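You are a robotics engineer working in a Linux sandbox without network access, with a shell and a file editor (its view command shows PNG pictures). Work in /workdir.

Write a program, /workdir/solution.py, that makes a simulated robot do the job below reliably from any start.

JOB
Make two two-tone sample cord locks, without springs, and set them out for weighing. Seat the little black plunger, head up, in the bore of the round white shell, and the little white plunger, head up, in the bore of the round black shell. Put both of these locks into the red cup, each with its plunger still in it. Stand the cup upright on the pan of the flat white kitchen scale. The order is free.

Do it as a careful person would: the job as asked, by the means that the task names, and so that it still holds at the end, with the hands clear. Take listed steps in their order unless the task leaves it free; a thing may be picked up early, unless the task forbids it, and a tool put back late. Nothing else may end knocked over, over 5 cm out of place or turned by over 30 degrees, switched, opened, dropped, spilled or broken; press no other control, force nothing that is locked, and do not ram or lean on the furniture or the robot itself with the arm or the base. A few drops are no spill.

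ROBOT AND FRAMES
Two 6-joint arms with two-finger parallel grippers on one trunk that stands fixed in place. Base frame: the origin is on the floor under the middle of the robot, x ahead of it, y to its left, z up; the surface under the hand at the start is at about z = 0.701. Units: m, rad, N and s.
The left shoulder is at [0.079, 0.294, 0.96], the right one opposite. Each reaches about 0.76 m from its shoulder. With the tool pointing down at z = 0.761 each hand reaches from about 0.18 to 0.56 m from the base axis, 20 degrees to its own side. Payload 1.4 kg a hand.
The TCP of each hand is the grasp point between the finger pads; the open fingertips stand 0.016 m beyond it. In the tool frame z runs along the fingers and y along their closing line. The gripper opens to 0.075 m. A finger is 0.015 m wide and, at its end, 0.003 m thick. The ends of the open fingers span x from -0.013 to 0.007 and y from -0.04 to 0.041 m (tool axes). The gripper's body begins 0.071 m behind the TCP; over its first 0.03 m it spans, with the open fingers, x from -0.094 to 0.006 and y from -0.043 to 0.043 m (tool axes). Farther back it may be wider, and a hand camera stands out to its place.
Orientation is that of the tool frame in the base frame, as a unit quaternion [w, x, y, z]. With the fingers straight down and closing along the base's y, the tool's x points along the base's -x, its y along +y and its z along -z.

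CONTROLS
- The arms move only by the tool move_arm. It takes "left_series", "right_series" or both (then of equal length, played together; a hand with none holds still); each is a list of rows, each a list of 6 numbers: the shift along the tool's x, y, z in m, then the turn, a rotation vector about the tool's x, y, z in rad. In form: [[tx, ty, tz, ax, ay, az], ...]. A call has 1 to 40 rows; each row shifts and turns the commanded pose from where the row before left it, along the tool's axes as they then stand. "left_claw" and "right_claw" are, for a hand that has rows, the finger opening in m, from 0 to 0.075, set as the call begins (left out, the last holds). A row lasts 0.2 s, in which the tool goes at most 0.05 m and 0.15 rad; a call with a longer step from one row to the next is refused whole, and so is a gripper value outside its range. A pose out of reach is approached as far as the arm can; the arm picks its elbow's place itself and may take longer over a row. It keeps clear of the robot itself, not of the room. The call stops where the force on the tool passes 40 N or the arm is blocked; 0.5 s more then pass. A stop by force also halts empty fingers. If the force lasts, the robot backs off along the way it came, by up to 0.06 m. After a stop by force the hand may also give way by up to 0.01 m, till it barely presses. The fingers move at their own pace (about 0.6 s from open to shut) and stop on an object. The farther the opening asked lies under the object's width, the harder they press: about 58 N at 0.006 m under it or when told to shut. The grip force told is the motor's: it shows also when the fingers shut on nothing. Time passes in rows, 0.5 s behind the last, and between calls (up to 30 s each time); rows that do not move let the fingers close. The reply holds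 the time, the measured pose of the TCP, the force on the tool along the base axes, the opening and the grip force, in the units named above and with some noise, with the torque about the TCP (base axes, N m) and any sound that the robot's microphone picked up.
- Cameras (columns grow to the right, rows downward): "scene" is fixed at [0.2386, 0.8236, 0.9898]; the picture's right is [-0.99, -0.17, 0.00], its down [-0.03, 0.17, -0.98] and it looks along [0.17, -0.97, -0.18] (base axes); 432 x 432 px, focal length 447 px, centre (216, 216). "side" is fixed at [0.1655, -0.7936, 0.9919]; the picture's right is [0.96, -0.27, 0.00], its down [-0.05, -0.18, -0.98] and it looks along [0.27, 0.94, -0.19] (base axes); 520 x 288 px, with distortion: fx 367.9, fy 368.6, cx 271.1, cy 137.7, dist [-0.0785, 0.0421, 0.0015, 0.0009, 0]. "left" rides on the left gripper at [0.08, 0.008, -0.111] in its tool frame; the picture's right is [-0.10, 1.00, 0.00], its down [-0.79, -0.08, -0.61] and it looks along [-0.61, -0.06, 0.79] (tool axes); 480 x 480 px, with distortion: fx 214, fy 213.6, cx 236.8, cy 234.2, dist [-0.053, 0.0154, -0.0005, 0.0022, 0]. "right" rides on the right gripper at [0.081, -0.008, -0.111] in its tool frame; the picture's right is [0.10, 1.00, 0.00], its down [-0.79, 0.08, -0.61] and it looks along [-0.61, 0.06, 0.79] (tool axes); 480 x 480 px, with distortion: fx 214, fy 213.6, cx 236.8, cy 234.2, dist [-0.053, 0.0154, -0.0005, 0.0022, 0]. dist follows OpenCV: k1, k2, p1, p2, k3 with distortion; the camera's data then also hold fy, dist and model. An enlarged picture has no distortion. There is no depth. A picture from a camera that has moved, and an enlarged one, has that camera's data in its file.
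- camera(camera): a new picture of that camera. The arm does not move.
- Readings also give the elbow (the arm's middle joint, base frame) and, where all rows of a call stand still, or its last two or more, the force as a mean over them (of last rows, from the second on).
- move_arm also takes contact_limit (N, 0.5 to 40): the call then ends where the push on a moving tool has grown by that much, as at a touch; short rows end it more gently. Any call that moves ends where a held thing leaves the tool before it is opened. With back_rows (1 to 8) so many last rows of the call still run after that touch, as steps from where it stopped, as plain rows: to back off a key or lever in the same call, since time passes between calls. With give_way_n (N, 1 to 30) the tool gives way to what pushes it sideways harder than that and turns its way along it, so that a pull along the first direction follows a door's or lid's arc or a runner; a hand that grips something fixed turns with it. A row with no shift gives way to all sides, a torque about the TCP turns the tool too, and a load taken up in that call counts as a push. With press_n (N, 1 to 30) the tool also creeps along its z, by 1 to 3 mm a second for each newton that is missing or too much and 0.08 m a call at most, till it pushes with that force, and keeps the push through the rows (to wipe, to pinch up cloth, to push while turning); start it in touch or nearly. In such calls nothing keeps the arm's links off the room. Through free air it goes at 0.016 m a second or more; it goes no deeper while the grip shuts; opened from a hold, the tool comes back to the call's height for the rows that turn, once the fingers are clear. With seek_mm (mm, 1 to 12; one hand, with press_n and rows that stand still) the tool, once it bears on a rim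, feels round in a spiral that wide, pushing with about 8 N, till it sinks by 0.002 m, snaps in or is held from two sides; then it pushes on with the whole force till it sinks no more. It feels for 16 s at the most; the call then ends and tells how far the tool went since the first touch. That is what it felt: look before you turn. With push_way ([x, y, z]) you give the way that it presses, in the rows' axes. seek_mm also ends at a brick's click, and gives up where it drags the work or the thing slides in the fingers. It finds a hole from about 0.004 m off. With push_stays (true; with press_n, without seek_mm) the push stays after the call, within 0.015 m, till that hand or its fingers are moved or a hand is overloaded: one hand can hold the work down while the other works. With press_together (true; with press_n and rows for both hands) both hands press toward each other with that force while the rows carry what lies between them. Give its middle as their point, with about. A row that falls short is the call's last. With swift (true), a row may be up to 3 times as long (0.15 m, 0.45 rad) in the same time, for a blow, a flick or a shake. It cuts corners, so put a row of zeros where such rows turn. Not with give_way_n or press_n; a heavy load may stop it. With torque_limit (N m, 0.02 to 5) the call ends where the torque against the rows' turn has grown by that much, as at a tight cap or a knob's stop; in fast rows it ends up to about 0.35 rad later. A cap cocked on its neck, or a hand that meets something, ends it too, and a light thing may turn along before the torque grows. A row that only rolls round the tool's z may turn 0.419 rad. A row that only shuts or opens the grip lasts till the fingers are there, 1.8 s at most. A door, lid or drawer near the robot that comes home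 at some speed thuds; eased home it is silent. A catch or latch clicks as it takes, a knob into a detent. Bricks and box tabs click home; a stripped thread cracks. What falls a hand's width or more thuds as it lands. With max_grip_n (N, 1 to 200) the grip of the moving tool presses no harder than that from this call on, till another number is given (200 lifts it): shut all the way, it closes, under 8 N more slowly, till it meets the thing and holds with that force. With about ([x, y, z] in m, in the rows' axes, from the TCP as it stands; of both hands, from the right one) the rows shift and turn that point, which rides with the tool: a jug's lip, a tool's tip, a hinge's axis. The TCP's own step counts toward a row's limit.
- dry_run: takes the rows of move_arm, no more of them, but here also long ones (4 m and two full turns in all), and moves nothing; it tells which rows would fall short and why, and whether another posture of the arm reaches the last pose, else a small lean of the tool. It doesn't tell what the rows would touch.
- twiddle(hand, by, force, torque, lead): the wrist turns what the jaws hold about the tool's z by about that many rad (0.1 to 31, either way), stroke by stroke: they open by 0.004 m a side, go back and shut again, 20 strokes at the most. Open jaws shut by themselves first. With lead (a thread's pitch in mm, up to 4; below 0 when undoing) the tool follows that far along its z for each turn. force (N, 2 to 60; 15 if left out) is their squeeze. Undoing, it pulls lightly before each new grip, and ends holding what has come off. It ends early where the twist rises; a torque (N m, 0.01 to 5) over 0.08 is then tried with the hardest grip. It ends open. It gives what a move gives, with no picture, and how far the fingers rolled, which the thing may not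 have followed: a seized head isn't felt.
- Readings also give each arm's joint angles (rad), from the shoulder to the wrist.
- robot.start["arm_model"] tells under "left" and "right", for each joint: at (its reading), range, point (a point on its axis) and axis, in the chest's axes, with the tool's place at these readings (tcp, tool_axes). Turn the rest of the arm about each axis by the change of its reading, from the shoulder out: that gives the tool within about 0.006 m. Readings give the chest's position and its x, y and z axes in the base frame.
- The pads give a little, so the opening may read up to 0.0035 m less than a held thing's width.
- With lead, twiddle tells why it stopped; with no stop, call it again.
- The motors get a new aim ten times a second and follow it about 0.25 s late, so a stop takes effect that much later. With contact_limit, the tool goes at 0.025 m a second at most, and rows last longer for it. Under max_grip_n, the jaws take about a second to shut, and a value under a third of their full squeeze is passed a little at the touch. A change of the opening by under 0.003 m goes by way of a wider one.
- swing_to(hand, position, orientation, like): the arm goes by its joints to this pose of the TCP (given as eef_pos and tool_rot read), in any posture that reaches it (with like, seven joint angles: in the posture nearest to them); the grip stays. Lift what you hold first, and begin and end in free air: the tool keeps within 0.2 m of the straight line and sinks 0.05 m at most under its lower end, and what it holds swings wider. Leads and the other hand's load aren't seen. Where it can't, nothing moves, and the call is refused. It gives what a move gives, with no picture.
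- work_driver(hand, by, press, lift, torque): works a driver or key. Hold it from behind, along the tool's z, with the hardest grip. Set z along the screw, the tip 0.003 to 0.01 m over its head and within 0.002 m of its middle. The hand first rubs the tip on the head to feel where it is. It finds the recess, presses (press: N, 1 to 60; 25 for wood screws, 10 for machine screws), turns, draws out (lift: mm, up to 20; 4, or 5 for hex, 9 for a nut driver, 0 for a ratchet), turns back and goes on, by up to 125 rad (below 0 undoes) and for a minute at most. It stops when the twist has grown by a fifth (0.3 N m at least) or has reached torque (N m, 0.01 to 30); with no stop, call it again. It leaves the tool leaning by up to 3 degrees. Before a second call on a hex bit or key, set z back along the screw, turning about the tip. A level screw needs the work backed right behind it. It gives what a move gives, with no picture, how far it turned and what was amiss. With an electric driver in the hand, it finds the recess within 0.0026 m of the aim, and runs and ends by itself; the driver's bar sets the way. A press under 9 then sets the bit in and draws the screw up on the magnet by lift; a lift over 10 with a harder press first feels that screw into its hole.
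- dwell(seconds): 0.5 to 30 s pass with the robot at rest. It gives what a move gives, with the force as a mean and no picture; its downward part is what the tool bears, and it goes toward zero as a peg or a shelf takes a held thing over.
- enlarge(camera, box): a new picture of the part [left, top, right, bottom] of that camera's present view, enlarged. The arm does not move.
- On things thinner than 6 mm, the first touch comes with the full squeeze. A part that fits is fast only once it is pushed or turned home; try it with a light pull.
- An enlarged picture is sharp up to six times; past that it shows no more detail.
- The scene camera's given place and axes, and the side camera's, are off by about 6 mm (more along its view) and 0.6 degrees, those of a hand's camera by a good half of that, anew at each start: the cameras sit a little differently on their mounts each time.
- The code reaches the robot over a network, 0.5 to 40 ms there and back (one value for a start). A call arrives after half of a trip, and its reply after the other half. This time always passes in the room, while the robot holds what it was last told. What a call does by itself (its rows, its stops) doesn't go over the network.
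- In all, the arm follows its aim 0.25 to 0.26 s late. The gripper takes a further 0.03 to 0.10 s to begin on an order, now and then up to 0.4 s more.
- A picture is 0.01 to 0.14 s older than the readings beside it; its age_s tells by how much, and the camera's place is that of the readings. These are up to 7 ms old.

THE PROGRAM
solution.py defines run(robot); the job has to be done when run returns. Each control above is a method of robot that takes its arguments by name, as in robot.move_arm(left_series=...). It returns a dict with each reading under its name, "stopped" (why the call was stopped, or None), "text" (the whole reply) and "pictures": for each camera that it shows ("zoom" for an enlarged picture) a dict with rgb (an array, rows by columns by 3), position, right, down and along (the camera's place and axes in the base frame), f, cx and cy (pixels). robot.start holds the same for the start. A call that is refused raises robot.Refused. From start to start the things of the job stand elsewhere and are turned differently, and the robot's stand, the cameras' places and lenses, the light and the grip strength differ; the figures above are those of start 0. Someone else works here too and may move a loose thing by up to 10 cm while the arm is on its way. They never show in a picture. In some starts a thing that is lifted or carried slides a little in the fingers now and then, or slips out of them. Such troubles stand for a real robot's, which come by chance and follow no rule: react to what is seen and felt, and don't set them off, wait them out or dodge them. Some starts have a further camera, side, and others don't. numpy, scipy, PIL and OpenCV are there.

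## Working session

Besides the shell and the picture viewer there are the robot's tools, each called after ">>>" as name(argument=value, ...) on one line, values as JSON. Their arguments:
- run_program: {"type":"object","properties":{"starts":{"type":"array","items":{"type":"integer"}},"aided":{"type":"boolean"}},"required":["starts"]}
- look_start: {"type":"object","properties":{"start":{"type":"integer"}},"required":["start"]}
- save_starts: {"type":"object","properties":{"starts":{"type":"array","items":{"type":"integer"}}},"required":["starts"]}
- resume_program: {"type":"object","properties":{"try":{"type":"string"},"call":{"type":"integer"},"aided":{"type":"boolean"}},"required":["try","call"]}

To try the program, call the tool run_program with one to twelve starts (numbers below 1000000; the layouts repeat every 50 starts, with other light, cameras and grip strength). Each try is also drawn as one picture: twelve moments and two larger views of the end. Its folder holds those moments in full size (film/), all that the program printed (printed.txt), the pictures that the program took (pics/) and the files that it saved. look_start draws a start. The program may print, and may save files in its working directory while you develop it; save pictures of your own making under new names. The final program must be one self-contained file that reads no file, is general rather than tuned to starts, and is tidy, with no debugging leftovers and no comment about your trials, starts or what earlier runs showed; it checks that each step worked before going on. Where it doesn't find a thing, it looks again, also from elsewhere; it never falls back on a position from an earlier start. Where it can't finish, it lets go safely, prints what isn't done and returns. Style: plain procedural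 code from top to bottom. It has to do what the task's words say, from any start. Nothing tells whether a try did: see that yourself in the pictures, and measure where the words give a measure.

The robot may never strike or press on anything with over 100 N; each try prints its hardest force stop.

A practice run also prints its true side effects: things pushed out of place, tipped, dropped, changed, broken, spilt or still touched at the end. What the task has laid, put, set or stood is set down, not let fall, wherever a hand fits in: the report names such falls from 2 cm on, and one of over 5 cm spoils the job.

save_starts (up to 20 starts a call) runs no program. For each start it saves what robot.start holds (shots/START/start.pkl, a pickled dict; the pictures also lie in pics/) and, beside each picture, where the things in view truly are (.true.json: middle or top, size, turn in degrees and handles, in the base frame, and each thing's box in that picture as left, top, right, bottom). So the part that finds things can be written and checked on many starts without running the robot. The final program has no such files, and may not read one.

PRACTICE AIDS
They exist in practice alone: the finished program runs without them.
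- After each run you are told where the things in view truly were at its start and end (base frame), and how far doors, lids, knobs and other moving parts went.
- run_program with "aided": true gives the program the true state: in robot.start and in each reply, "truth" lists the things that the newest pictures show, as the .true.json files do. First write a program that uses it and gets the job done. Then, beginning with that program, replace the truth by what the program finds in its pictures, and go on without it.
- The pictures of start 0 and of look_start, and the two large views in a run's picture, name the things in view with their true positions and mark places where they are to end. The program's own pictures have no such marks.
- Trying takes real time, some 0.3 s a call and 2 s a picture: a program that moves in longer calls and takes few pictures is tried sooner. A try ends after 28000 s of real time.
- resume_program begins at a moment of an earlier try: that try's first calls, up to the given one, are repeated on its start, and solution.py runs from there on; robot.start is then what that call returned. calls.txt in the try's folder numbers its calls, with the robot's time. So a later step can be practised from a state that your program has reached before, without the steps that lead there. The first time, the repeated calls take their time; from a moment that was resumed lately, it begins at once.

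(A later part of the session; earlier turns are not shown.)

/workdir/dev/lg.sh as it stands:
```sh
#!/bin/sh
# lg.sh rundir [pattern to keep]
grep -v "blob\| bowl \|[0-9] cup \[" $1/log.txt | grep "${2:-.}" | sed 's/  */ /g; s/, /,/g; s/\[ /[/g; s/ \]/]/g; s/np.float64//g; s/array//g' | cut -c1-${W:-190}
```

```bash
cd /workdir; dev/lg.sh runs/028_start3 | grep -v " miss \|over left\|over right\|TRUTH lifted"; cat runs/028_start3/printed.txt | tail
```

```text
 21.3 #18 SEAT black 0.020 left 0.300
 35.6 #22 grip 8.500
 36.5 #23 held [2.91 0. 18.34] [3.15 -0.14 18.49 0.31] 0.874
 40.4 #25 held [3.15 -0.14 18.49] [3.18 -0.14 18.48 0.72] 0.884
 44.6 #29 TRUTH over pl[282,36,709]/0 pl[398,109,724]/3 sh[399,109,709]/0 re[510,190,734]/0 sh[288,262,709]/0
 62.4 #29 sought [0.35 -2.17 8.19]
 62.4 #29 TRUTH sought pl[282,36,709]/0 pl[400,109,717]/0 sh[399,109,709]/1 re[510,190,734]/0 sh[288,262,709]/0
 62.4 #30 seen True [-0.13 -0.07 0.97]
 64.8 #31 head 0.013
 64.8 #31 TRUTH seated pl[282,36,709]/0 pl[400,108,716]/0 sh[399,109,709]/0 re[510,190,734]/0 sh[288,262,709]/0
 64.8 #31 PUSH ('shell','black') left 0.100
 73.8 #34 grip 8.500
 73.8 #34 before [2.01 0.98 -10.22]
 75.6 #34 pushed [2.28 1.05 -9.24] ['chest position: [-0.0002,0.0,0.96]','chest axes: [[1.0,0.0,0.0001],[0.0,1.0,0.0],[-0.0001,0.0,1.0]]']
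 75.6 #34 TRUTH pushed pl[282,36,709]/0 pl[400,109,716]/1 sh[400,110,709]/1 re[510,190,734]/0 sh[288,262,709]/0
 78.2 #35 head 0.013
 78.2 #35 TRUTH home pl[282,36,709]/0 pl[399,110,716]/0 sh[399,110,709]/0 re[510,190,734]/0 sh[288,262,709]/0
 78.2 #35 PUSH ('shell','black') left 0.100
 88.9 #40 grip 8.300
 88.9 #40 before [-5.42 0.36 -12.73]
 90.6 #40 pushed [-8.12 0.42 -10.73] ['chest position: [-0.0002,0.0,0.96]','chest axes: [[1.0,0.0,0.0001],[0.0,1.0,0.0],[-0.0001,0.0,1.0]]']
 90.6 #40 TRUTH pushed pl[282,36,709]/0 pl[401,109,715]/1 sh[401,109,709]/2 re[510,190,734]/0 sh[288,262,709]/0
 93.4 #41 head 0.012
 93.4 #41 TRUTH home pl[282,36,709]/0 pl[401,109,716]/0 sh[401,109,709]/0 re[510,190,734]/0 sh[288,262,709]/0
 93.4 #41 PUSH ('shell','black') left 0.100
103.6 #45 grip 8.300
103.6 #45 before [-0.87 0.88 -12.59]
105.3 #45 pushed [-5.5 1.19 -10.42] ['chest position: [-0.0002,0.0,0.96]','chest axes: [[1.0,0.0,0.0001],[0.0,1.0,0.0],[-0.0001,0.0,1.0]]']
105.3 #45 TRUTH pushed pl[282,36,709]/0 pl[404,107,715]/1 sh[404,107,709]/1 re[510,190,734]/0 sh[288,262,709]/0
108.0 #46 head 0.013
108.0 #46 TRUTH home pl[282,36,709]/0 pl[404,108,716]/0 sh[404,107,709]/0 re[510,190,734]/0 sh[288,262,709]/0
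108.0 #46 PUSH ('shell','black') left 0.100
118.5 #50 grip 8.400
118.5 #50 before [-2.94 -0.02 -12.53]
120.2 #50 pushed [-7.48 -0.32 -10.87] ['chest position: [-0.0002,0.0,0.96]','chest axes: [[1.0,0.0,0.0001],[0.0,1.0,0.0],[-0.0001,0.0,1.0]]']
120.2 #50 TRUTH pushed pl[282,36,709]/0 pl[409,105,715]/2 sh[408,105,709]/3 re[510,190,734]/0 sh[288,262,709]/0
122.9 #51 head 0.013
122.9 #51 TRUTH home pl[282,36,709]/0 pl[408,105,716]/0 sh[408,105,709]/0 re[510,190,734]/0 sh[288,262,709]/0
122.9 #51 PUSH ('shell','black') left 0.100
132.4 #54 grip 8.900
132.4 #54 before [3.41 1.03 -9.67]
134.1 #54 pushed [3.17 1.03 -8.81] ['chest position: [-0.0002,0.0,0.96]','chest axes: [[1.0,0.0,0.0001],[0.0,1.0,0.0],[-0.0001,0.0,1.0]]']
134.1 #54 TRUTH pushed pl[282,36,709]/0 pl[409,106,716]/3 sh[409,106,709]/1 re[510,190,734]/0 sh[288,262,709]/0
136.9 #55 head 0.013
136.9 #55 TRUTH home pl[282,36,709]/0 pl[407,107,716]/0 sh[407,107,709]/0 re[510,190,734]/0 sh[288,262,709]/0
136.9 #55 PUSH ('shell','black') left 0.100
145.9 #58 grip 8.500
145.9 #58 before [3.22 1.34 -9.89]
147.6 #58 pushed [3.1 1.37 -8.68] ['chest position: [-0.0002,0.0,0.96]','chest axes: [[1.0,0.0,0.0001],[0.0,1.0,0.0],[-0.0001,0.0,1.0]]']
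147.6 #58 TRUTH pushed pl[282,36,709]/0 pl[408,108,716]/1 sh[408,108,709]/0 re[510,190,734]/0 sh[288,262,709]/0
150.3 #59 head 0.013
150.3 #59 TRUTH home pl[282,36,709]/0 pl[407,108,716]/0 sh[407,108,709]/0 re[510,190,734]/0 sh[288,262,709]/0
150.3 #59 PUSH ('shell','black') left 0.100
159.2 #62 grip 8.900
159.2 #62 before [1.8 -0.18 -9.67]
160.9 #62 pushed [1.85 -0.21 -8.92] ['chest position: [-0.0002,0.0,0.96]','chest axes: [[1.0,0.0,0.0001],[0.0,1.0,0.0],[-0.0001,0.0,1.0]]']
160.9 #62 TRUTH pushed pl[282,36,709]/0 pl[408,108,716]/1 sh[407,108,709]/0 re[510,190,734]/0 sh[288,262,709]/0
163.5 #63 head 0.013
163.5 #63 TRUTH home pl[282,36,709]/0 pl[407,108,716]/0 sh[407,108,709]/0 re[510,190,734]/0 sh[288,262,709]/0
163.5 #63 SEAT white 0.090 left 0.100
175.6 #66 grip 8.500
176.6 #67 held [2.6 -0. 16.44] [2.12 -0.2 15.92 -0.44] 0.831
180.3 #69 held [2.12 -0.2 15.92] [2.15 -0.24 15.89 0.01] 0.809
181.6 #71 TRUTH over pl[286,263,729]/1 pl[407,108,716]/0 sh[407,108,709]/0 re[510,190,734]/0 sh[288,262,709]/0
200.2 #71 sought [-1.46 -1.12 7.39]
200.2 #71 TRUTH sought pl[287,263,721]/1 pl[407,108,716]/0 sh[407,108,709]/0 re[510,190,734]/0 sh[287,263,709]/1
200.2 #72 seen True [1.76 0.01 0.11]
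203.0 #73 head 0.009
203.0 #73 TRUTH seated pl[287,262,711]/0 pl[407,108,716]/0 sh[407,108,709]/0 re[510,190,734]/0 sh[287,262,709]/0
203.0 #73 FILL white 2.299 left 0.550
211.5 #76 grip 17.800
212.4 #77 held [0.61 -0. 13.93] [-0.75 -0.09 13.97 0.] 0.768
215.7 #78 cup [511.67 188.47 765.19] [1.22 -0.27 56.99] 0.810
217.1 #78 TRUTH in pl[524,187,751]/10 pl[407,108,716]/0 sh[407,108,709]/0 re[510,190,734]/0 sh[525,187,748]/10
217.1 #79 cup [511.67 188.46 765.12] [0.87 -0.22 56.99] 0.789
218.5 #79 TRUTH low pl[523,186,721]/10 pl[407,108,716]/0 sh[407,108,709]/0 re[509,189,735]/2 sh[524,186,719]/10
220.3 #79 sank 1.865 [526.55 186.92 718.02] [-3.0,1.2,5.2] ['chest position: [-0.0002,0.0,0.96]','chest axes: [[1.0,0.0,0.0001],[0.0,1.0,0.0],[-0.0001,0.0,1.0]]']
220.3 #79 TRUTH down pl[527,185,720]/10 pl[407,108,716]/0 sh[407,108,709]/0 re[509,188,735]/2 sh[527,186,717]/10
220.3 #79 depth [14.96 0.31 -47.1]
226.6 #79 TRUTH opened pl[527,186,717]/5 pl[407,108,716]/0 sh[407,108,709]/0 re[510,188,735]/2 sh[528,186,714]/5
228.4 #79 TRUTH out pl[527,185,715]/0 pl[407,108,716]/0 sh[407,108,709]/0 re[510,189,734]/0 sh[527,185,713]/0
228.4 #79 PEER 1.250 left [0.46 0.12 0.8 -2.04 -0.02 0.1]
235.0 #80 cup [510.19 187.05 765.99] [-0.36 -0.25 57.] 0.996
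235.0 #81 TRUTH peer pl[527,185,715]/0 pl[407,108,716]/0 sh[407,108,709]/0 re[510,189,734]/0 sh[527,185,713]/0
235.0 #81 MOVE CUP 0.733 left [0.5 0.15 0.75 -0.4 0.9 0.16] [0.67 0.1 0.77 -0.56 0.9 0.16]
246.7 #82 cup [514.29 187.06 765.52] [0.45 -0.14 57.] 0.898
248.1 #83 cup [546.71 185.92 768.19] [-2.22 0.28 56.96] 0.805
```

```bash
cd /workdir; dev/lg.sh runs/028_start5 | grep -v " miss \|over left\|over right\|TRUTH lifted"; cat runs/028_start5/printed.txt | tail
```

```text
 22.3 #21 SEAT black 0.193 left 0.300
 30.3 #22 SEAT black 0.235 left 0.300
 42.4 #28 grip 8.600
 43.3 #29 held [-4.19 -0. 17.96] [-4.43 0.29 17.67 -2.6] 0.771
 48.6 #32 held [-4.43 0.29 17.67] [-4.33 0.27 17.54 -0.71] 0.828
 51.6 #35 TRUTH over pl[394,-16,709]/0 pl[269,84,725]/5 sh[269,84,709]/0 re[428,148,734]/0 sh[289,236,709]/0
 69.4 #35 sought [0.48 -0.23 3.32]
 69.4 #35 TRUTH sought pl[394,-16,709]/0 pl[269,85,721]/5 sh[269,84,709]/1 re[428,148,734]/0 sh[289,236,709]/0
 69.4 #36 seen True [1.31 -0.25 -2.67]
 71.8 #37 head 0.013
 71.8 #37 TRUTH seated pl[394,-16,709]/0 pl[270,84,716]/0 sh[269,84,709]/0 re[428,148,734]/0 sh[289,236,709]/0
 71.8 #37 PUSH ('shell','black') left -0.100
 79.3 #40 grip 16.800
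 81.5 #41 head 0.014
 81.5 #41 TRUTH home pl[394,-16,709]/0 pl[271,85,716]/0 sh[271,85,709]/0 re[428,148,734]/0 sh[289,236,709]/0
 81.5 #41 PUSH ('shell','black') left -0.100
 88.9 #44 grip 16.800
 91.2 #45 head 0.014
 91.2 #45 TRUTH home pl[394,-16,709]/0 pl[271,85,716]/0 sh[271,85,709]/0 re[428,148,734]/0 sh[289,236,709]/0
 91.2 #45 PUSH ('shell','black') left -0.100
 98.5 #48 grip 16.800
100.8 #49 head 0.015
100.8 #49 TRUTH home pl[394,-16,709]/0 pl[271,85,716]/0 sh[271,85,709]/0 re[428,148,734]/0 sh[289,236,709]/0
100.8 #49 PUSH ('shell','black') left -0.100
108.5 #52 grip 8.200
108.5 #52 before [-2.94 1.7 -14.53]
110.2 #52 pushed [-3.47 1.4 -13.45] ['chest position: [0.0003,0.0001,0.9602]','chest axes: [[1.0,0.0,0.0001],[0.0,1.0,0.0],[-0.0001,0.0,1.0]]']
110.2 #52 TRUTH pushed pl[394,-16,709]/0 pl[272,86,716]/1 sh[272,86,709]/0 re[428,148,734]/0 sh[289,236,709]/0
112.5 #53 head 0.014
112.5 #53 TRUTH home pl[394,-16,709]/0 pl[273,87,716]/0 sh[273,87,709]/0 re[428,148,734]/0 sh[289,236,709]/0
112.5 #53 PUSH ('shell','black') left -0.100
120.4 #56 grip 16.400
122.8 #57 head 0.015
122.8 #57 TRUTH home pl[394,-16,709]/0 pl[273,87,716]/0 sh[273,87,709]/0 re[428,148,734]/0 sh[289,236,709]/0
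122.8 #57 PUSH ('shell','black') left -0.100
130.2 #60 grip 16.400
132.4 #61 head 0.014
132.4 #61 TRUTH home pl[394,-16,709]/0 pl[273,87,716]/0 sh[273,87,709]/0 re[428,148,734]/0 sh[289,236,709]/0
132.4 #61 SEAT white 0.525 left 0.300
144.7 #64 grip 8.600
145.6 #65 held [-0.35 0. 17.24] [-0.38 0.02 16.44 -0.32] 0.856
149.7 #67 held [-0.38 0.02 16.44] [-0.16 0.08 16.15 -0.62] 0.857
150.8 #69 TRUTH over pl[287,239,729]/1 pl[273,87,716]/0 sh[273,87,709]/0 re[428,148,734]/0 sh[289,236,709]/0
168.8 #69 sought [-0.75 -0.07 4.76]
168.8 #69 TRUTH sought pl[287,238,724]/1 pl[273,87,716]/0 sh[273,87,709]/0 re[428,148,734]/0 sh[290,235,709]/5
168.8 #70 seen True [-0.04 -1.33 0.6]
171.2 #71 head None
171.2 #71 TRUTH seated pl[258,229,709]/180 pl[273,87,716]/0 sh[273,87,709]/0 re[428,148,734]/0 sh[290,236,709]/0
171.2 #71 SEAT white inf left -0.300
171.2 #71 SHIFT ('plunger','black') [0.32 0. 0.7] inf left -0.300
171.2 #71 SEAT white inf left -0.300
171.2 #71 SHIFT ('plunger','black') [0.32 0. 0.7] inf left -0.300
171.2 #71 SEAT white inf left -0.300
171.2 #71 SHIFT ('plunger','black') [0.32 0. 0.7] inf left -0.300
171.2 #71 SEAT white inf left -0.300
171.2 #71 SHIFT ('plunger','black') [0.32 0. 0.7] inf left -0.300
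171.2 #71 SEAT white inf left -0.300
171.2 #71 SHIFT ('plunger','black') [0.32 0. 0.7] inf left -0.300
171.2 #71 SEAT white inf left -0.300
171.2 #71 SHIFT ('plunger','black') [0.32 0. 0.7] inf left -0.300
171.2 #71 SEAT white inf left -0.300
171.2 #71 SHIFT ('plunger','black') [0.32 0. 0.7] inf left -0.300
171.2 #71 PEER 0.812 left [0.43 0.06 0.83 -1.59 0.04 0.09]
189.1 #73 cup [432.45 128.12 763.95] [-1.78 0.37 56.97] 0.963
189.1 #74 TRUTH peer pl[258,229,709]/180 pl[273,87,716]/0 sh[273,87,709]/0 re[428,148,734]/0 sh[290,236,709]/0
189.1 #74 MOVE CUP 0.378 left [0.42 0.09 0.75 -0.43 0.9 0.16] [0.63 0.07 0.77 -0.48 0.9 0.16]
199.4 #76 cup [366.79 154.18 771.57] [0.5 2.34 56.95] 0.639
```

```bash
cd /workdir; dev/lg.sh runs/028_start5 | sed -n '/71.8 #37 PUSH/,/120.4/p' | cut -c1-120; echo; dev/lg.sh runs/028_start3 | sed -n '/78.2 #35 PUSH/,/120.2/p' | grep -v TRUTH | cut -c1-120
```

```text
 71.8 #37 PUSH ('shell','black') left -0.100
 71.8 #37 over left ('shell','black') 0.000 [0.27 0.06 0.71 -0.85 -0.1 0.]
 74.6 #38 miss [13.9 4.19 31.27] [0. 0. 57.] 0.988
 75.7 #39 miss [2.02 1.05 10.12] [0. 0. 57.] 0.839
 76.6 #40 miss [-1.36 -0.96 0.5] [0. 0. 57.] 0.830
 79.3 #40 grip 16.800
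 81.5 #41 head 0.014
 81.5 #41 TRUTH home pl[394,-16,709]/0 pl[271,85,716]/0 sh[271,85,709]/0 re[428,148,734]/0 sh[289,236,709]/0
 81.5 #41 PUSH ('shell','black') left -0.100
 81.5 #41 over left ('shell','black') 0.000 [0.27 0.07 0.71 -0.84 -0.1 0.]
 84.0 #42 miss [9.91 0.66 32.06] [0. 0. 57.] 0.978
 85.2 #43 miss [1.14 0.02 9.51] [0. 0. 57.] 0.832
 86.1 #44 miss [0.6 -0.61 -0.11] [0. 0. 57.] 0.806
 88.9 #44 grip 16.800
 91.2 #45 head 0.014
 91.2 #45 TRUTH home pl[394,-16,709]/0 pl[271,85,716]/0 sh[271,85,709]/0 re[428,148,734]/0 sh[289,236,709]/0
 91.2 #45 PUSH ('shell','black') left -0.100
 91.2 #45 over left ('shell','black') 0.000 [0.27 0.07 0.71 -0.84 -0.1 0.]
 93.6 #46 miss [9.64 1.03 30.9] [0. 0. 57.] 0.978
 94.8 #47 miss [-0.01 -0.37 9.28] [0. 0. 57.] 0.887
 95.6 #48 miss [-0.7 0.19 0.08] [0. 0. 57.] 0.823
 98.5 #48 grip 16.800
100.8 #49 head 0.015
100.8 #49 TRUTH home pl[394,-16,709]/0 pl[271,85,716]/0 sh[271,85,709]/0 re[428,148,734]/0 sh[289,236,709]/0
100.8 #49 PUSH ('shell','black') left -0.100
100.8 #49 over left ('shell','black') 0.000 [0.27 0.07 0.71 -0.84 -0.1 0.]
103.5 #50 miss [10.42 -0.13 32.62] [0. 0. 57.] 0.978
104.6 #51 miss [0.95 0.09 9.53] [0. 0. 57.] 0.840
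105.6 #52 miss [-1.45 -0.74 -0.67] [0. 0. 57.] 0.795
108.5 #52 grip 8.200
108.5 #52 before [-2.94 1.7 -14.53]
110.2 #52 pushed [-3.47 1.4 -13.45] ['chest position: [0.0003,0.0001,0.9602]','chest axes: [[1.0,0.0,0.0001],[0.0,1.0,0.
110.2 #52 TRUTH pushed pl[394,-16,709]/0 pl[272,86,716]/1 sh[272,86,709]/0 re[428,148,734]/0 sh[289,236,709]/0
112.5 #53 head 0.014
112.5 #53 TRUTH home pl[394,-16,709]/0 pl[273,87,716]/0 sh[273,87,709]/0 re[428,148,734]/0 sh[289,236,709]/0
112.5 #53 PUSH ('shell','black') left -0.100
112.5 #53 over left ('shell','black') 0.000 [0.27 0.07 0.71 -0.83 -0.1 0.]
115.3 #54 miss [9.58 0.7 33.14] [0. 0. 57.] 0.971
116.6 #55 miss [1.6 0.69 8.28] [0. 0. 57.] 0.881
117.5 #56 miss [-0.44 -0.44 0.08] [0. 0. 57.] 0.816
120.4 #56 grip 16.400

 78.2 #35 PUSH ('shell','black') left 0.100
 78.2 #35 over left ('shell','black') 0.000 [0.4 0.11 0.71 -0.51 0.1 0.]
 81.6 #36 miss [6.49 -0.69 27.19] [0. 0. 57.] 0.884
 82.8 #37 miss [3.17 -0.45 8.65] [0. 0. 57.] 0.856
 83.8 #38 miss [-1.72 -0.16 -1.21] [0. 0. 57.] 0.859
 84.7 #39 miss [-2.93 -0.21 -0.47] [0. 0. 57.] 0.865
 85.6 #40 miss [2.26 -0.61 0.23] [0. 0. 57.] 0.866
 88.9 #40 grip 8.300
 88.9 #40 before [-5.42 0.36 -12.73]
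 90.6 #40 pushed [-8.12 0.42 -10.73] ['chest position: [-0.0002,0.0,0.96]','chest axes: [[1.0,0.0,0.0001],[0.0,1.0,0.0],
 93.4 #41 head 0.012
 93.4 #41 PUSH ('shell','black') left 0.100
 93.4 #41 over left ('shell','black') 0.000 [0.4 0.11 0.71 -0.51 0.1 0.]
 96.9 #42 miss [10.41 -1.01 27.39] [0. 0. 57.] 0.858
 98.1 #43 miss [2.93 -0.89 9.96] [0. 0. 57.] 0.860
 99.0 #44 miss [-2.48 -0.43 -2.72] [0. 0. 57.] 0.857
100.2 #45 miss [-0.02 -0.5 0.19] [0. 0. 57.] 0.864
103.6 #45 grip 8.300
103.6 #45 before [-0.87 0.88 -12.59]
105.3 #45 pushed [-5.5 1.19 -10.42] ['chest position: [-0.0002,0.0,0.96]','chest axes: [[1.0,0.0,0.0001],[0.0,1.0,0.0],[
108.0 #46 head 0.013
108.0 #46 PUSH ('shell','black') left 0.100
108.0 #46 over left ('shell','black') 0.000 [0.4 0.11 0.71 -0.51 0.1 0.]
111.8 #47 miss [9.29 -0.55 27.15] [0. 0. 57.] 0.850
113.1 #48 miss [4.06 -0.62 10.68] [0. 0. 57.] 0.858
114.1 #49 miss [-3.04 -0.13 -1.29] [0. 0. 57.] 0.858
115.1 #50 miss [0.18 -0.75 -0.88] [0. 0. 57.] 0.866
118.5 #50 grip 8.400
118.5 #50 before [-2.94 -0.02 -12.53]
120.2 #50 pushed [-7.48 -0.32 -10.87] ['chest position: [-0.0002,0.0,0.96]','chest axes: [[1.0,0.0,0.0001],[0.0,1.0,0.0]
```

```bash
cd /workdir; cat dev/tr.py; python3 dev/tr.py runs/028_start5 39,40,41,44,52,53 130 330; sed -n '1,400p' runs/028_start5/calls.txt | grep -n "" | sed -n '95,112p' | cut -c1-200
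```

```text
# tr.py rundir [first [last [halfwidth]]]
import sys,pickle,cv2,numpy as np
T=pickle.load(open(sys.argv[1]+'/trace.pkl','rb'))
a=sys.argv[2:]
idx=[int(x) for x in a[0].split(',')] if a and ',' in a[0] else range(len(T))[int(a[0]) if a else 0:int(a[1]) if len(a)>1 else None]
w=int(a[2]) if len(a)>2 else 130;S=int(a[3]) if len(a)>3 else 260
ims=[]
for i in idx:
    t=T[i];at=t['at'];c=(at.mean(0) if len(at) else np.array([240,240])).round().astype(int).clip(0,479)
    im=cv2.copyMakeBorder(t['picture']['rgb'][...,::-1],w,w,w,w,0)[c[1]:c[1]+2*w,c[0]:c[0]+2*w]
    k=S/(2*w);im=cv2.resize((255*(im/255.)**0.7).astype(np.uint8),(S,S),interpolation=cv2.INTER_CUBIC if k>1 else cv2.INTER_AREA)
    for p in at[::2]: cv2.circle(im,tuple(np.round((p-c+w+0.5)*k-0.5).astype(int)),0,(0,0,255),-1)
    cv2.putText(im,f"{i} {t['kind']}",(3,14),0,0.45,(0,200,0),1);ims.append(im)
cols=min(1600//S,len(ims))
while len(ims)%cols: ims.append(ims[0]*0)
cv2.imwrite('view/a.png',np.vstack([np.hstack(ims[i:i+cols]) for i in range(0,len(ims),cols)]));print(len(T))
77
95:95 88.9 s move_arm
96:96 90.2 s move_arm
97:97 91.2 s move_arm
98:98 91.2 s enlarge
99:99 91.3 s camera
100:100 93.6 s move_arm
101:101 93.6 s enlarge
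102:102 93.7 s enlarge
103:103 94.8 s move_arm
104:104 94.8 s enlarge
105:105 95.6 s move_arm
106:106 95.6 s enlarge
107:107 98.5 s move_arm
108:108 99.8 s move_arm
109:109 100.8 s move_arm
110:110 100.8 s enlarge
111:111 100.9 s camera
112:112 103.5 s move_arm
```

View /workdir/view/a.png

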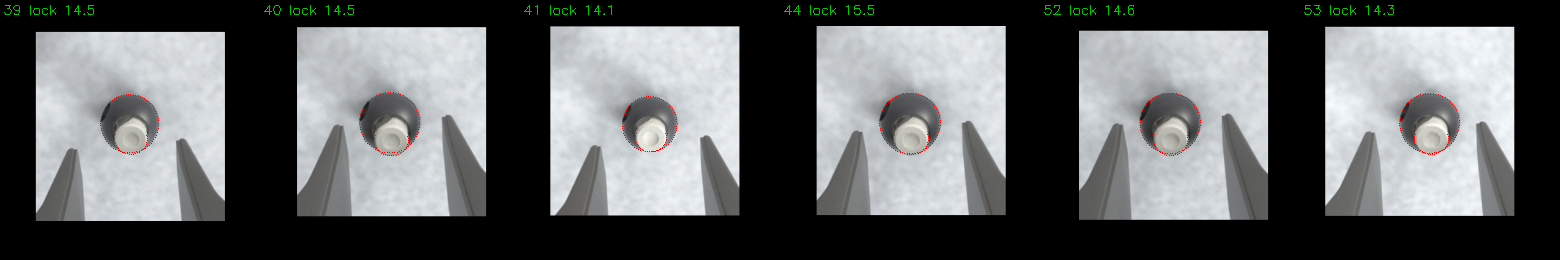

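```bash
cd /workdir; python3 - <<'E'
import pickle,numpy as np,collections
L=pickle.load(open('dev/layouts.pkl','rb'))
print(type(L),len(L))
k=list(L)[0] if isinstance(L,dict) else 0
print(L[k])
E
python3 - <<'E'
import json,glob
for s in (0,3,5):
    for f in sorted(glob.glob(f'/workdir/shots/{s}/pics/*left.true.json'))[:1]:
        T=json.load(open(f))
        T=T if isinstance(T,list) else T.get('things',T)
        for t in T:
            if 'cord' in t['name']: print(s,t)
E
```

```text
<class 'dict'> 50
[{'name': 'cord lock plunger', 'centre': [0.312, -0.017, 0.709], 'size': [0.01, 0.01, 0.015], 'yaw': -18.0, 'tilt': 0, 'foot_top_z': [0.701, 0.716], 'box': [99, 120, 109, 129]}, {'name': 'shell bore', 'top': [0.344, 0.056, 0.702], 'size': [0.006, 0.006], 'yaw': -69.0}, {'name': 'cord lock plunger', 'centre': [0.287, -0.134, 0.709], 'size': [0.01, 0.01, 0.015], 'yaw': 135.0, 'tilt': 0, 'foot_top_z': [0.701, 0.716], 'box': [21, 114, 34, 123]}, {'name': 'shell bore', 'top': [0.244, 0.106, 0.702], 'size': [0.006, 0.006], 'yaw': -97.0}, {'name': 'cord lock shell', 'centre': [0.244, 0.106, 0.709], 'size': [0.019, 0.019, 0.016], 'yaw': -97.0, 'tilt': 0, 'foot_top_z': [0.701, 0.717], 'box': [158, 48, 174, 67]}, {'name': 'red cup for rejects', 'centre': [0.46, 0.14, 0.734], 'size': [0.082, 0.08, 0.065], 'yaw': -90.0, 'tilt': 0, 'foot_top_z': [0.701, 0.767], 'box': [191, 180, 239, 232]}, {'name': 'cord lock shell', 'centre': [0.344, 0.056, 0.709], 'size': [0.019, 0.019, 0.016], 'yaw': -69.0, 'tilt': 0, 'foot_top_z': [0.701, 0.717], 'box': [148, 133, 161, 146]}, {'name': 'kitchen scale pan', 'top': [0.658, 0.11, 0.719], 'size': [0.146, 0.14], 'yaw': -90.0}, {'name': 'cord lock', 'centre': [0.458, 0.279, 0.718], 'size': [0.019, 0.019, 0.016], 'yaw': 20.0, 'tilt': 104, 'foot_top_z':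 [0.704, 0.733], 'box': [288, 185, 298, 196]}, {'name': 'cord lock', 'centre': [0.473, 0.259, 0.718], 'size': [0.019, 0.019, 0.016], 'yaw': -3.0, 'tilt': 103, 'foot_top_z': [0.704, 0.733], 'box': [277, 194, 287, 204]}, {'name': 'captive push button', 'centre': [0.459, 0.301, 0.724], 'handles': [[0.459, 0.301, 0.73]], 'moves': 'slides', 'axis': [0.0, 0.0, -1.0], 'now': -0.0, 'shut_open': [0.0, 0.003], 'box': [302, 189, 309, 195]}, {'name': 'cord lock', 'centre': [0.491, 0.259, 0.718], 'size': [0.019, 0.019, 0.016], 'yaw': -14.0, 'tilt': 104, 'foot_top_z': [0.706, 0.731], 'box': [277, 203, 287, 213]}, {'name': 'cord lock', 'centre': [0.459, 0.301, 0.717], 'size': [0.019, 0.019, 0.016], 'yaw': -157.0, 'tilt': 0, 'foot_top_z': [0.709, 0.724], 'box': [299, 184, 310, 195]}, {'name': 'captive push button', 'centre': [0.493, 0.266, 0.716], 'handles': [[0.494, 0.271, 0.715]], 'moves': 'slides', 'axis': [-0.2, -0.95, 0.25], 'now': -0.0, 'shut_open': [0.0, 0.003]}, {'name': 'cord lock', 'centre': [0.489, 0.298, 0.718], 'size': [0.019, 0.019, 0.016], 'yaw': 122.0, 'tilt': 62, 'foot_top_z': [0.703, 0.733], 'box': [297, 200, 308, 209]}, {'name': 'cord lock', 'centre': [0.463, 0.326, 0.718], 'size': [0.019, 0.019, 0.016], 'yaw': 151.0, 'tilt': 96, 'foot_top_z': [0.707, 0.728], 'box': [314, 185, 325, 196]}]
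0 {'name': 'cord lock plunger', 'centre': [0.312, -0.017, 0.709], 'size': [0.01, 0.01, 0.015], 'yaw': -18.0, 'tilt': 0, 'foot_top_z': [0.701, 0.716], 'box': [99, 120, 109, 129]}
0 {'name': 'cord lock plunger', 'centre': [0.287, -0.134, 0.709], 'size': [0.01, 0.01, 0.015], 'yaw': 135.0, 'tilt': 0, 'foot_top_z': [0.701, 0.716], 'box': [21, 114, 34, 123]}
0 {'name': 'cord lock shell', 'centre': [0.244, 0.106, 0.709], 'size': [0.019, 0.019, 0.016], 'yaw': -97.0, 'tilt': 0, 'foot_top_z': [0.701, 0.717], 'box': [158, 48, 174, 67]}
0 {'name': 'cord lock shell', 'centre': [0.344, 0.056, 0.709], 'size': [0.019, 0.019, 0.016], 'yaw': -69.0, 'tilt': 0, 'foot_top_z': [0.701, 0.717], 'box': [148, 133, 161, 146]}
0 {'name': 'cord lock', 'centre': [0.458, 0.279, 0.718], 'size': [0.019, 0.019, 0.016], 'yaw': 20.0, 'tilt': 104, 'foot_top_z': [0.704, 0.733], 'box': [288, 185, 298, 196]}
0 {'name': 'cord lock', 'centre': [0.473, 0.259, 0.718], 'size': [0.019, 0.019, 0.016], 'yaw': -3.0, 'tilt': 103, 'foot_top_z': [0.704, 0.733], 'box': [277, 194, 287, 204]}
0 {'name': 'cord lock', 'centre': [0.491, 0.259, 0.718], 'size': [0.019, 0.019, 0.016], 'yaw': -14.0, 'tilt': 104, 'foot_top_z': [0.706, 0.731], 'box': [277, 203, 287, 213]}
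0 {'name': 'cord lock', 'centre': [0.459, 0.301, 0.717], 'size': [0.019, 0.019, 0.016], 'yaw': -157.0, 'tilt': 0, 'foot_top_z': [0.709, 0.724], 'box': [299, 184, 310, 195]}
0 {'name': 'cord lock', 'centre': [0.489, 0.298, 0.718], 'size': [0.019, 0.019, 0.016], 'yaw': 122.0, 'tilt': 62, 'foot_top_z': [0.703, 0.733], 'box': [297, 200, 308, 209]}
0 {'name': 'cord lock', 'centre': [0.463, 0.326, 0.718], 'size': [0.019, 0.019, 0.016], 'yaw': 151.0, 'tilt': 96, 'foot_top_z': [0.707, 0.728], 'box': [314, 185, 325, 196]}
3 {'name': 'cord lock plunger', 'centre': [0.282, 0.036, 0.709], 'size': [0.01, 0.01, 0.015], 'yaw': -89.0, 'tilt': 0, 'foot_top_z': [0.701, 0.716], 'box': [78, 126, 87, 134]}
3 {'name': 'cord lock plunger', 'centre': [0.269, -0.068, 0.709], 'size': [0.01, 0.01, 0.015], 'yaw': -19.0, 'tilt': 0, 'foot_top_z': [0.701, 0.716], 'box': [19, 126, 31, 134]}
3 {'name': 'cord lock shell', 'centre': [0.399, 0.109, 0.709], 'size': [0.019, 0.019, 0.016], 'yaw': 107.0, 'tilt': 0, 'foot_top_z': [0.701, 0.717], 'box': [139, 180, 150, 190]}
3 {'name': 'cord lock shell', 'centre': [0.288, 0.262, 0.709], 'size': [0.019, 0.019, 0.016], 'yaw': 109.0, 'tilt': 0, 'foot_top_z': [0.701, 0.717], 'box': [202, 111, 213, 123]}
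3 {'name': 'cord lock', 'centre': [0.508, 0.329, 0.718], 'size': [0.019, 0.019, 0.016], 'yaw': 20.0, 'tilt': 104, 'foot_top_z': [0.704, 0.733], 'box': [250, 217, 258, 225]}
3 {'name': 'cord lock', 'centre': [0.509, 0.35, 0.717], 'size': [0.019, 0.019, 0.016], 'yaw': -157.0, 'tilt': 0, 'foot_top_z': [0.709, 0.724], 'box': [259, 215, 268, 223]}
3 {'name': 'cord lock', 'centre': [0.523, 0.309, 0.718], 'size': [0.019, 0.019, 0.016], 'yaw': -3.0, 'tilt': 103, 'foot_top_z': [0.704, 0.733], 'box': [242, 222, 250, 231]}
3 {'name': 'cord lock', 'centre': [0.513, 0.376, 0.718], 'size': [0.019, 0.019, 0.016], 'yaw': 151.0, 'tilt': 96, 'foot_top_z': [0.707, 0.728], 'box': [271, 216, 279, 224]}
3 {'name': 'cord lock', 'centre': [0.541, 0.309, 0.718], 'size': [0.019, 0.019, 0.016], 'yaw': -14.0, 'tilt': 104, 'foot_top_z': [0.706, 0.731], 'box': [243, 230, 250, 237]}
3 {'name': 'cord lock', 'centre': [0.532, 0.374, 0.718], 'size': [0.019, 0.019, 0.016], 'yaw': 180.0, 'tilt': 104, 'foot_top_z': [0.703, 0.733], 'box': [270, 223, 278, 231]}
3 {'name': 'cord lock', 'centre': [0.539, 0.348, 0.718], 'size': [0.019, 0.019, 0.016], 'yaw': 122.0, 'tilt': 62, 'foot_top_z': [0.703, 0.733], 'box': [258, 226, 267, 234]}
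3 {'name': 'cord lock', 'centre': [0.527, 0.398, 0.718], 'size': [0.019, 0.019, 0.016], 'yaw': -66.0, 'tilt': 104, 'foot_top_z': [0.703, 0.733], 'box': [280, 220, 289, 228]}
5 {'name': 'cord lock plunger', 'centre': [0.394, -0.016, 0.709], 'size': [0.01, 0.01, 0.015], 'yaw': 123.0, 'tilt': 0, 'foot_top_z': [0.701, 0.716], 'box': [96, 178, 103, 185]}
5 {'name': 'cord lock plunger', 'centre': [0.283, -0.115, 0.709], 'size': [0.01, 0.01, 0.015], 'yaw': -14.0, 'tilt': 0, 'foot_top_z': [0.701, 0.716], 'box': [23, 128, 34, 134]}
5 {'name': 'cord lock shell', 'centre': [0.269, 0.084, 0.709], 'size': [0.019, 0.019, 0.016], 'yaw': 10.0, 'tilt': 0, 'foot_top_z': [0.701, 0.717], 'box': [116, 107, 129, 119]}
5 {'name': 'cord lock shell', 'centre': [0.289, 0.236, 0.709], 'size': [0.019, 0.019, 0.016], 'yaw': -1.0, 'tilt': 0, 'foot_top_z': [0.701, 0.717], 'box': [200, 112, 211, 124]}
5 {'name': 'cord lock', 'centre': [0.458, 0.279, 0.718], 'size': [0.019, 0.019, 0.016], 'yaw': 20.0, 'tilt': 104, 'foot_top_z': [0.704, 0.733], 'box': [231, 198, 239, 207]}
5 {'name': 'cord lock', 'centre': [0.459, 0.3, 0.717], 'size': [0.019, 0.019, 0.016], 'yaw': -157.0, 'tilt': 0, 'foot_top_z': [0.709, 0.724], 'box': [240, 197, 249, 206]}
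5 {'name': 'cord lock', 'centre': [0.463, 0.326, 0.718], 'size': [0.019, 0.019, 0.016], 'yaw': 151.0, 'tilt': 96, 'foot_top_z': [0.707, 0.728], 'box': [252, 198, 260, 207]}
5 {'name': 'cord lock', 'centre': [0.473, 0.259, 0.718], 'size': [0.019, 0.019, 0.016], 'yaw': -3.0, 'tilt': 103, 'foot_top_z': [0.704, 0.733], 'box': [223, 204, 231, 213]}
5 {'name': 'cord lock', 'centre': [0.477, 0.348, 0.718], 'size': [0.019, 0.019, 0.016], 'yaw': -66.0, 'tilt': 104, 'foot_top_z': [0.703, 0.733], 'box': [262, 204, 271, 213]}
5 {'name': 'cord lock', 'centre': [0.482, 0.324, 0.718], 'size': [0.019, 0.019, 0.016], 'yaw': 180.0, 'tilt': 104, 'foot_top_z': [0.703, 0.733], 'box': [252, 207, 259, 214]}
```

```bash
cd /workdir; for s in 0 3 5; do echo start $s; dev/lg.sh runs/028_start$s "TRUTH over\|bore miss\|sought\|seen" | cut -c1-130; done; cat dev/lib.py
```

```text
start 0
 40.5 #14 bore miss [0.83 -0.29 1.55] [2.4 -0.28 56.95]
 40.5 #14 TRUTH over pl[312,-17,709]/0 pl[244,107,727]/4 sh[244,106,709]/0 re[460,140,734]/0 sh[344,56,709]/0
 45.5 #14 sought [-13.78 0.83 15.75]
 45.5 #14 TRUTH sought pl[312,-17,709]/0 pl[247,119,709]/2 sh[241,97,709]/0 re[460,140,734]/0 sh[344,56,709]/0
 50.1 #18 bore miss [-0.05 0.39 -0.35] [2.22 -0.42 56.96]
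 50.1 #18 TRUTH over pl[312,-17,709]/0 pl[242,97,724]/5 sh[241,97,709]/0 re[460,140,734]/0 sh[344,56,709]/0
 68.3 #18 sought [-2.13 1.41 7.7]
 68.3 #18 TRUTH sought pl[312,-17,709]/0 pl[243,99,717]/1 sh[243,100,709]/1 re[460,140,734]/0 sh[344,56,709]/0
 68.3 #19 seen True [0.33 -0.26 -0.49]
157.2 #47 bore miss [-0.48 -0.68 -1.1] [1.23 -0.19 56.99]
157.2 #47 TRUTH over pl[342,59,727]/3 pl[477,142,715]/0 sh[477,142,713]/0 re[461,142,734]/0 sh[344,56,709]/0
175.1 #47 sought [-3.68 -0.21 7.91]
175.1 #47 TRUTH sought pl[345,55,720]/3 pl[477,142,715]/0 sh[477,142,713]/0 re[461,142,734]/0 sh[345,55,709]/1
175.1 #48 seen True [2.51 -0.44 1.16]
start 3
 41.6 #27 bore miss [1.84 0.14 1.67] [-0.25 1.48 56.98]
 43.0 #28 bore miss [-2.22 0.85 -2.89] [-0.25 1.48 56.98]
 44.6 #29 bore miss [-0.55 0.29 -0.45] [-0.25 1.48 56.98]
 44.6 #29 TRUTH over pl[282,36,709]/0 pl[398,109,724]/3 sh[399,109,709]/0 re[510,190,734]/0 sh[288,262,709]/0
 62.4 #29 sought [0.35 -2.17 8.19]
 62.4 #29 TRUTH sought pl[282,36,709]/0 pl[400,109,717]/0 sh[399,109,709]/1 re[510,190,734]/0 sh[288,262,709]/0
 62.4 #30 seen True [-0.13 -0.07 0.97]
181.6 #71 bore miss [0.64 -0.29 -0.33] [0.32 0.73 56.99]
181.6 #71 TRUTH over pl[286,263,729]/1 pl[407,108,716]/0 sh[407,108,709]/0 re[510,190,734]/0 sh[288,262,709]/0
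200.2 #71 sought [-1.46 -1.12 7.39]
200.2 #71 TRUTH sought pl[287,263,721]/1 pl[407,108,716]/0 sh[407,108,709]/0 re[510,190,734]/0 sh[287,263,709]/1
200.2 #72 seen True [1.76 0.01 0.11]
start 5
 49.9 #34 bore miss [2.24 -0.61 -0.05] [-2.5 3.68 56.83]
 51.6 #35 bore miss [-0.84 -0.33 0.25] [-2.5 3.68 56.83]
 51.6 #35 TRUTH over pl[394,-16,709]/0 pl[269,84,725]/5 sh[269,84,709]/0 re[428,148,734]/0 sh[289,236,709]/0
 69.4 #35 sought [0.48 -0.23 3.32]
 69.4 #35 TRUTH sought pl[394,-16,709]/0 pl[269,85,721]/5 sh[269,84,709]/1 re[428,148,734]/0 sh[289,236,709]/0
 69.4 #36 seen True [1.31 -0.25 -2.67]
150.8 #69 bore miss [-0.27 -0.91 -0.26] [-3.51 0.57 56.89]
150.8 #69 TRUTH over pl[287,239,729]/1 pl[273,87,716]/0 sh[273,87,709]/0 re[428,148,734]/0 sh[289,236,709]/0
168.8 #69 sought [-0.75 -0.07 4.76]
168.8 #69 TRUTH sought pl[287,238,724]/1 pl[273,87,716]/0 sh[273,87,709]/0 re[428,148,734]/0 sh[290,235,709]/5
168.8 #70 seen True [-0.04 -1.33 0.6]
import pickle,glob,time,sys,os
for f in sorted(glob.glob('/workdir/dev/src/[1-8]*.py')): exec(open(f).read())
np.set_printoptions(linewidth=200,suppress=True,precision=2)
def draw(z,curves,w=100,k=2,hidden=None,gamma=1.0,at0=None):
    at,_=outline_in_picture(z,curves);c=(at.mean(0) if at0 is None else np.array(at0)).round().astype(int).clip(0,479)
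    a=cv2.copyMakeBorder(z['rgb'][...,::-1],w,w,w,w,0)[c[1]:c[1]+2*w,c[0]:c[0]+2*w]
    a=(255*(a/255.)**gamma).astype(np.uint8)
    a=cv2.resize(a,None,fx=k,fy=k,interpolation=cv2.INTER_CUBIC)
    if hidden is not None: at=at[~hidden(at)]
    for p in at[::2]: cv2.circle(a,tuple(np.round((p-c+w+0.5)*k-0.5).astype(int)),0,(0,0,255),-1)
    return a
def sheet(ims,cols,name='view/a.png'):
    ims=list(ims)
    while len(ims)%cols: ims.append(ims[0]*0)
    cv2.imwrite(name,np.vstack([np.hstack(ims[i:i+cols]) for i in range(0,len(ims),cols)]))
```

```bash
cd /workdir; grep -h "grip " runs/028_start0/log.txt; python3 dev/tr.py runs/028_start5 63,65,68,69 110 400
```

```text
 34.2 #9   grip 8.300
 85.8 #23   grip 8.600
 98.5 #28   grip 8.400
110.6 #32   grip 8.400
123.4 #36   grip 17.900
152.0 #42   grip 8.600
184.3 #52   grip 18.000
77
```

View /workdir/view/a.png

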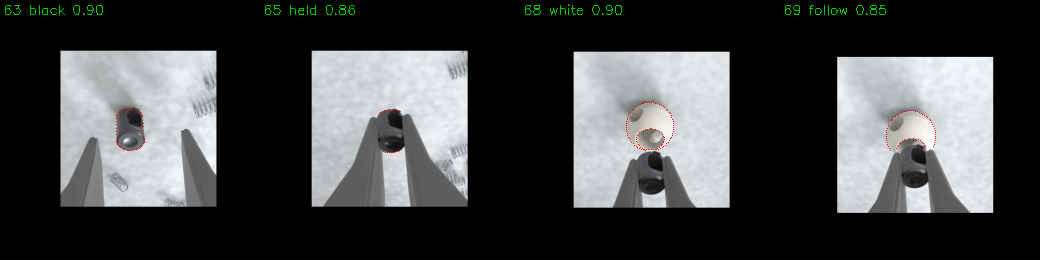

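```bash
cd /workdir; python3 dev/tr.py runs/028_start5 63,65,68,69,26,29,33,34 x 100 400
```

```text
77
```

View /workdir/view/a.png

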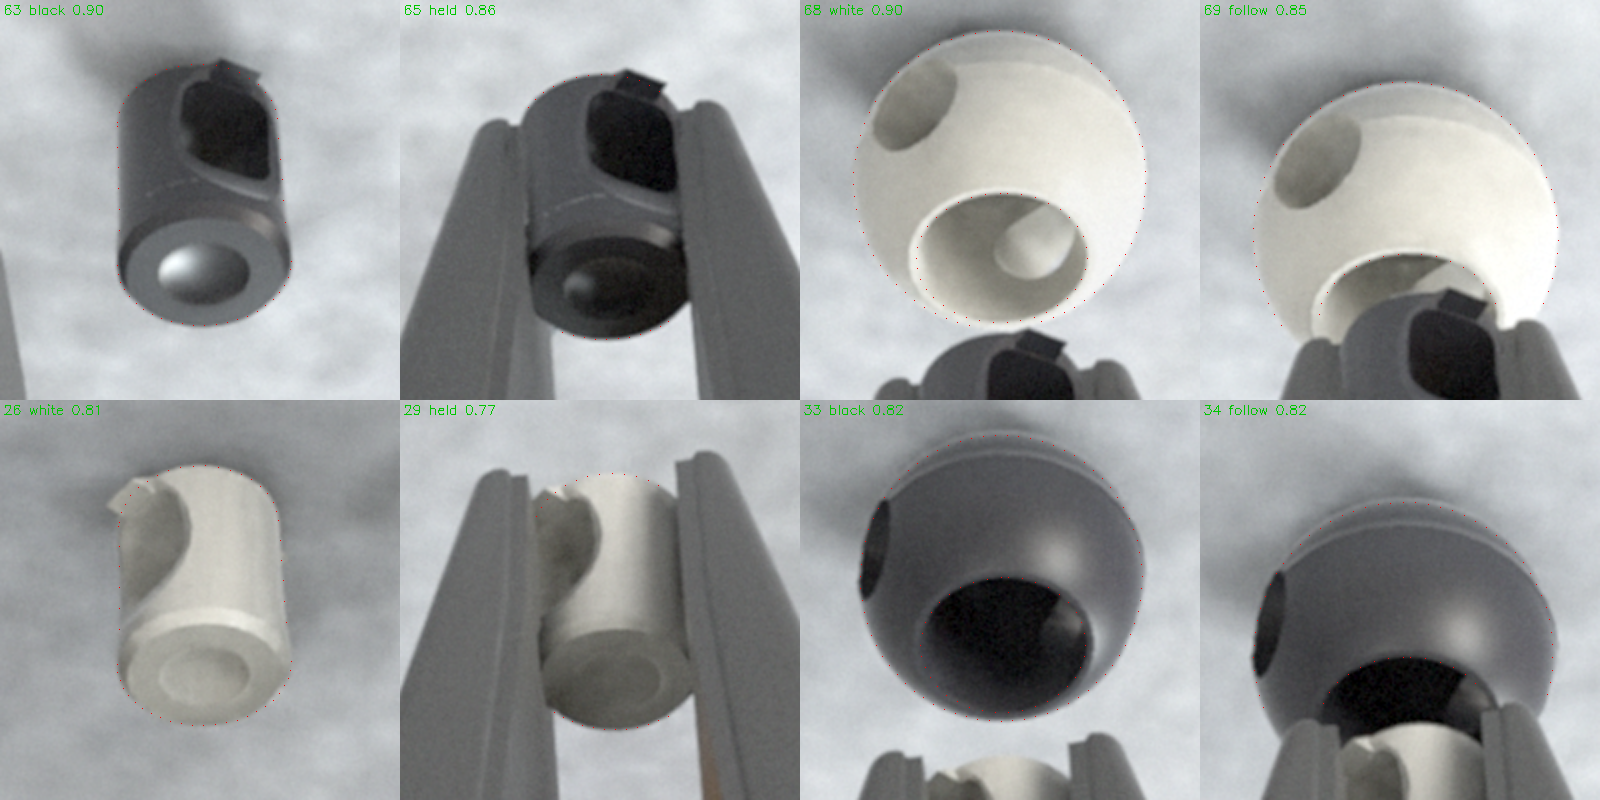

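```bash
cd /workdir; ls runs/028_start5/ runs/028_start5/pics | head -40; ls runs/028_start5/pics | wc -l; du -sh runs; df -h . | tail -1; python3 - <<'E'
import json,glob
for f in sorted(glob.glob('/workdir/shots/0/pics/*left.true.json')):
    T=json.load(open(f))
    for t in (T if isinstance(T,list) else T['things']): print(t['name'],t.get('box'))
E
```

```text
runs/028_start5/:
calls.txt
film
film.png
job.pkl
log.txt
pics
printed.txt
solution.py
trace.pkl

runs/028_start5/pics:
000_left.json
000_left.png
000_right.json
000_right.png
000_scene.json
000_scene.png
000_side.json
000_side.png
003_zoom.json
003_zoom.png
004_zoom.json
004_zoom.png
005_zoom.json
005_zoom.png
007_zoom.json
007_zoom.png
008_zoom.json
008_zoom.png
009_zoom.json
009_zoom.png
010_zoom.json
010_zoom.png
011_zoom.json
011_zoom.png
012_zoom.json
012_zoom.png
014_zoom.json
014_zoom.png
234
2.5G	runs
/dev/vda        252G  4.2G   78G   6% /
cord lock plunger [99, 120, 109, 129]
shell bore None
cord lock plunger [21, 114, 34, 123]
shell bore None
cord lock shell [158, 48, 174, 67]
red cup for rejects [191, 180, 239, 232]
cord lock shell [148, 133, 161, 146]
kitchen scale pan None
cord lock [288, 185, 298, 196]
cord lock [277, 194, 287, 204]
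captive push button [302, 189, 309, 195]
cord lock [277, 203, 287, 213]
cord lock [299, 184, 310, 195]
captive push button None
cord lock [297, 200, 308, 209]
cord lock [314, 185, 325, 196]
```

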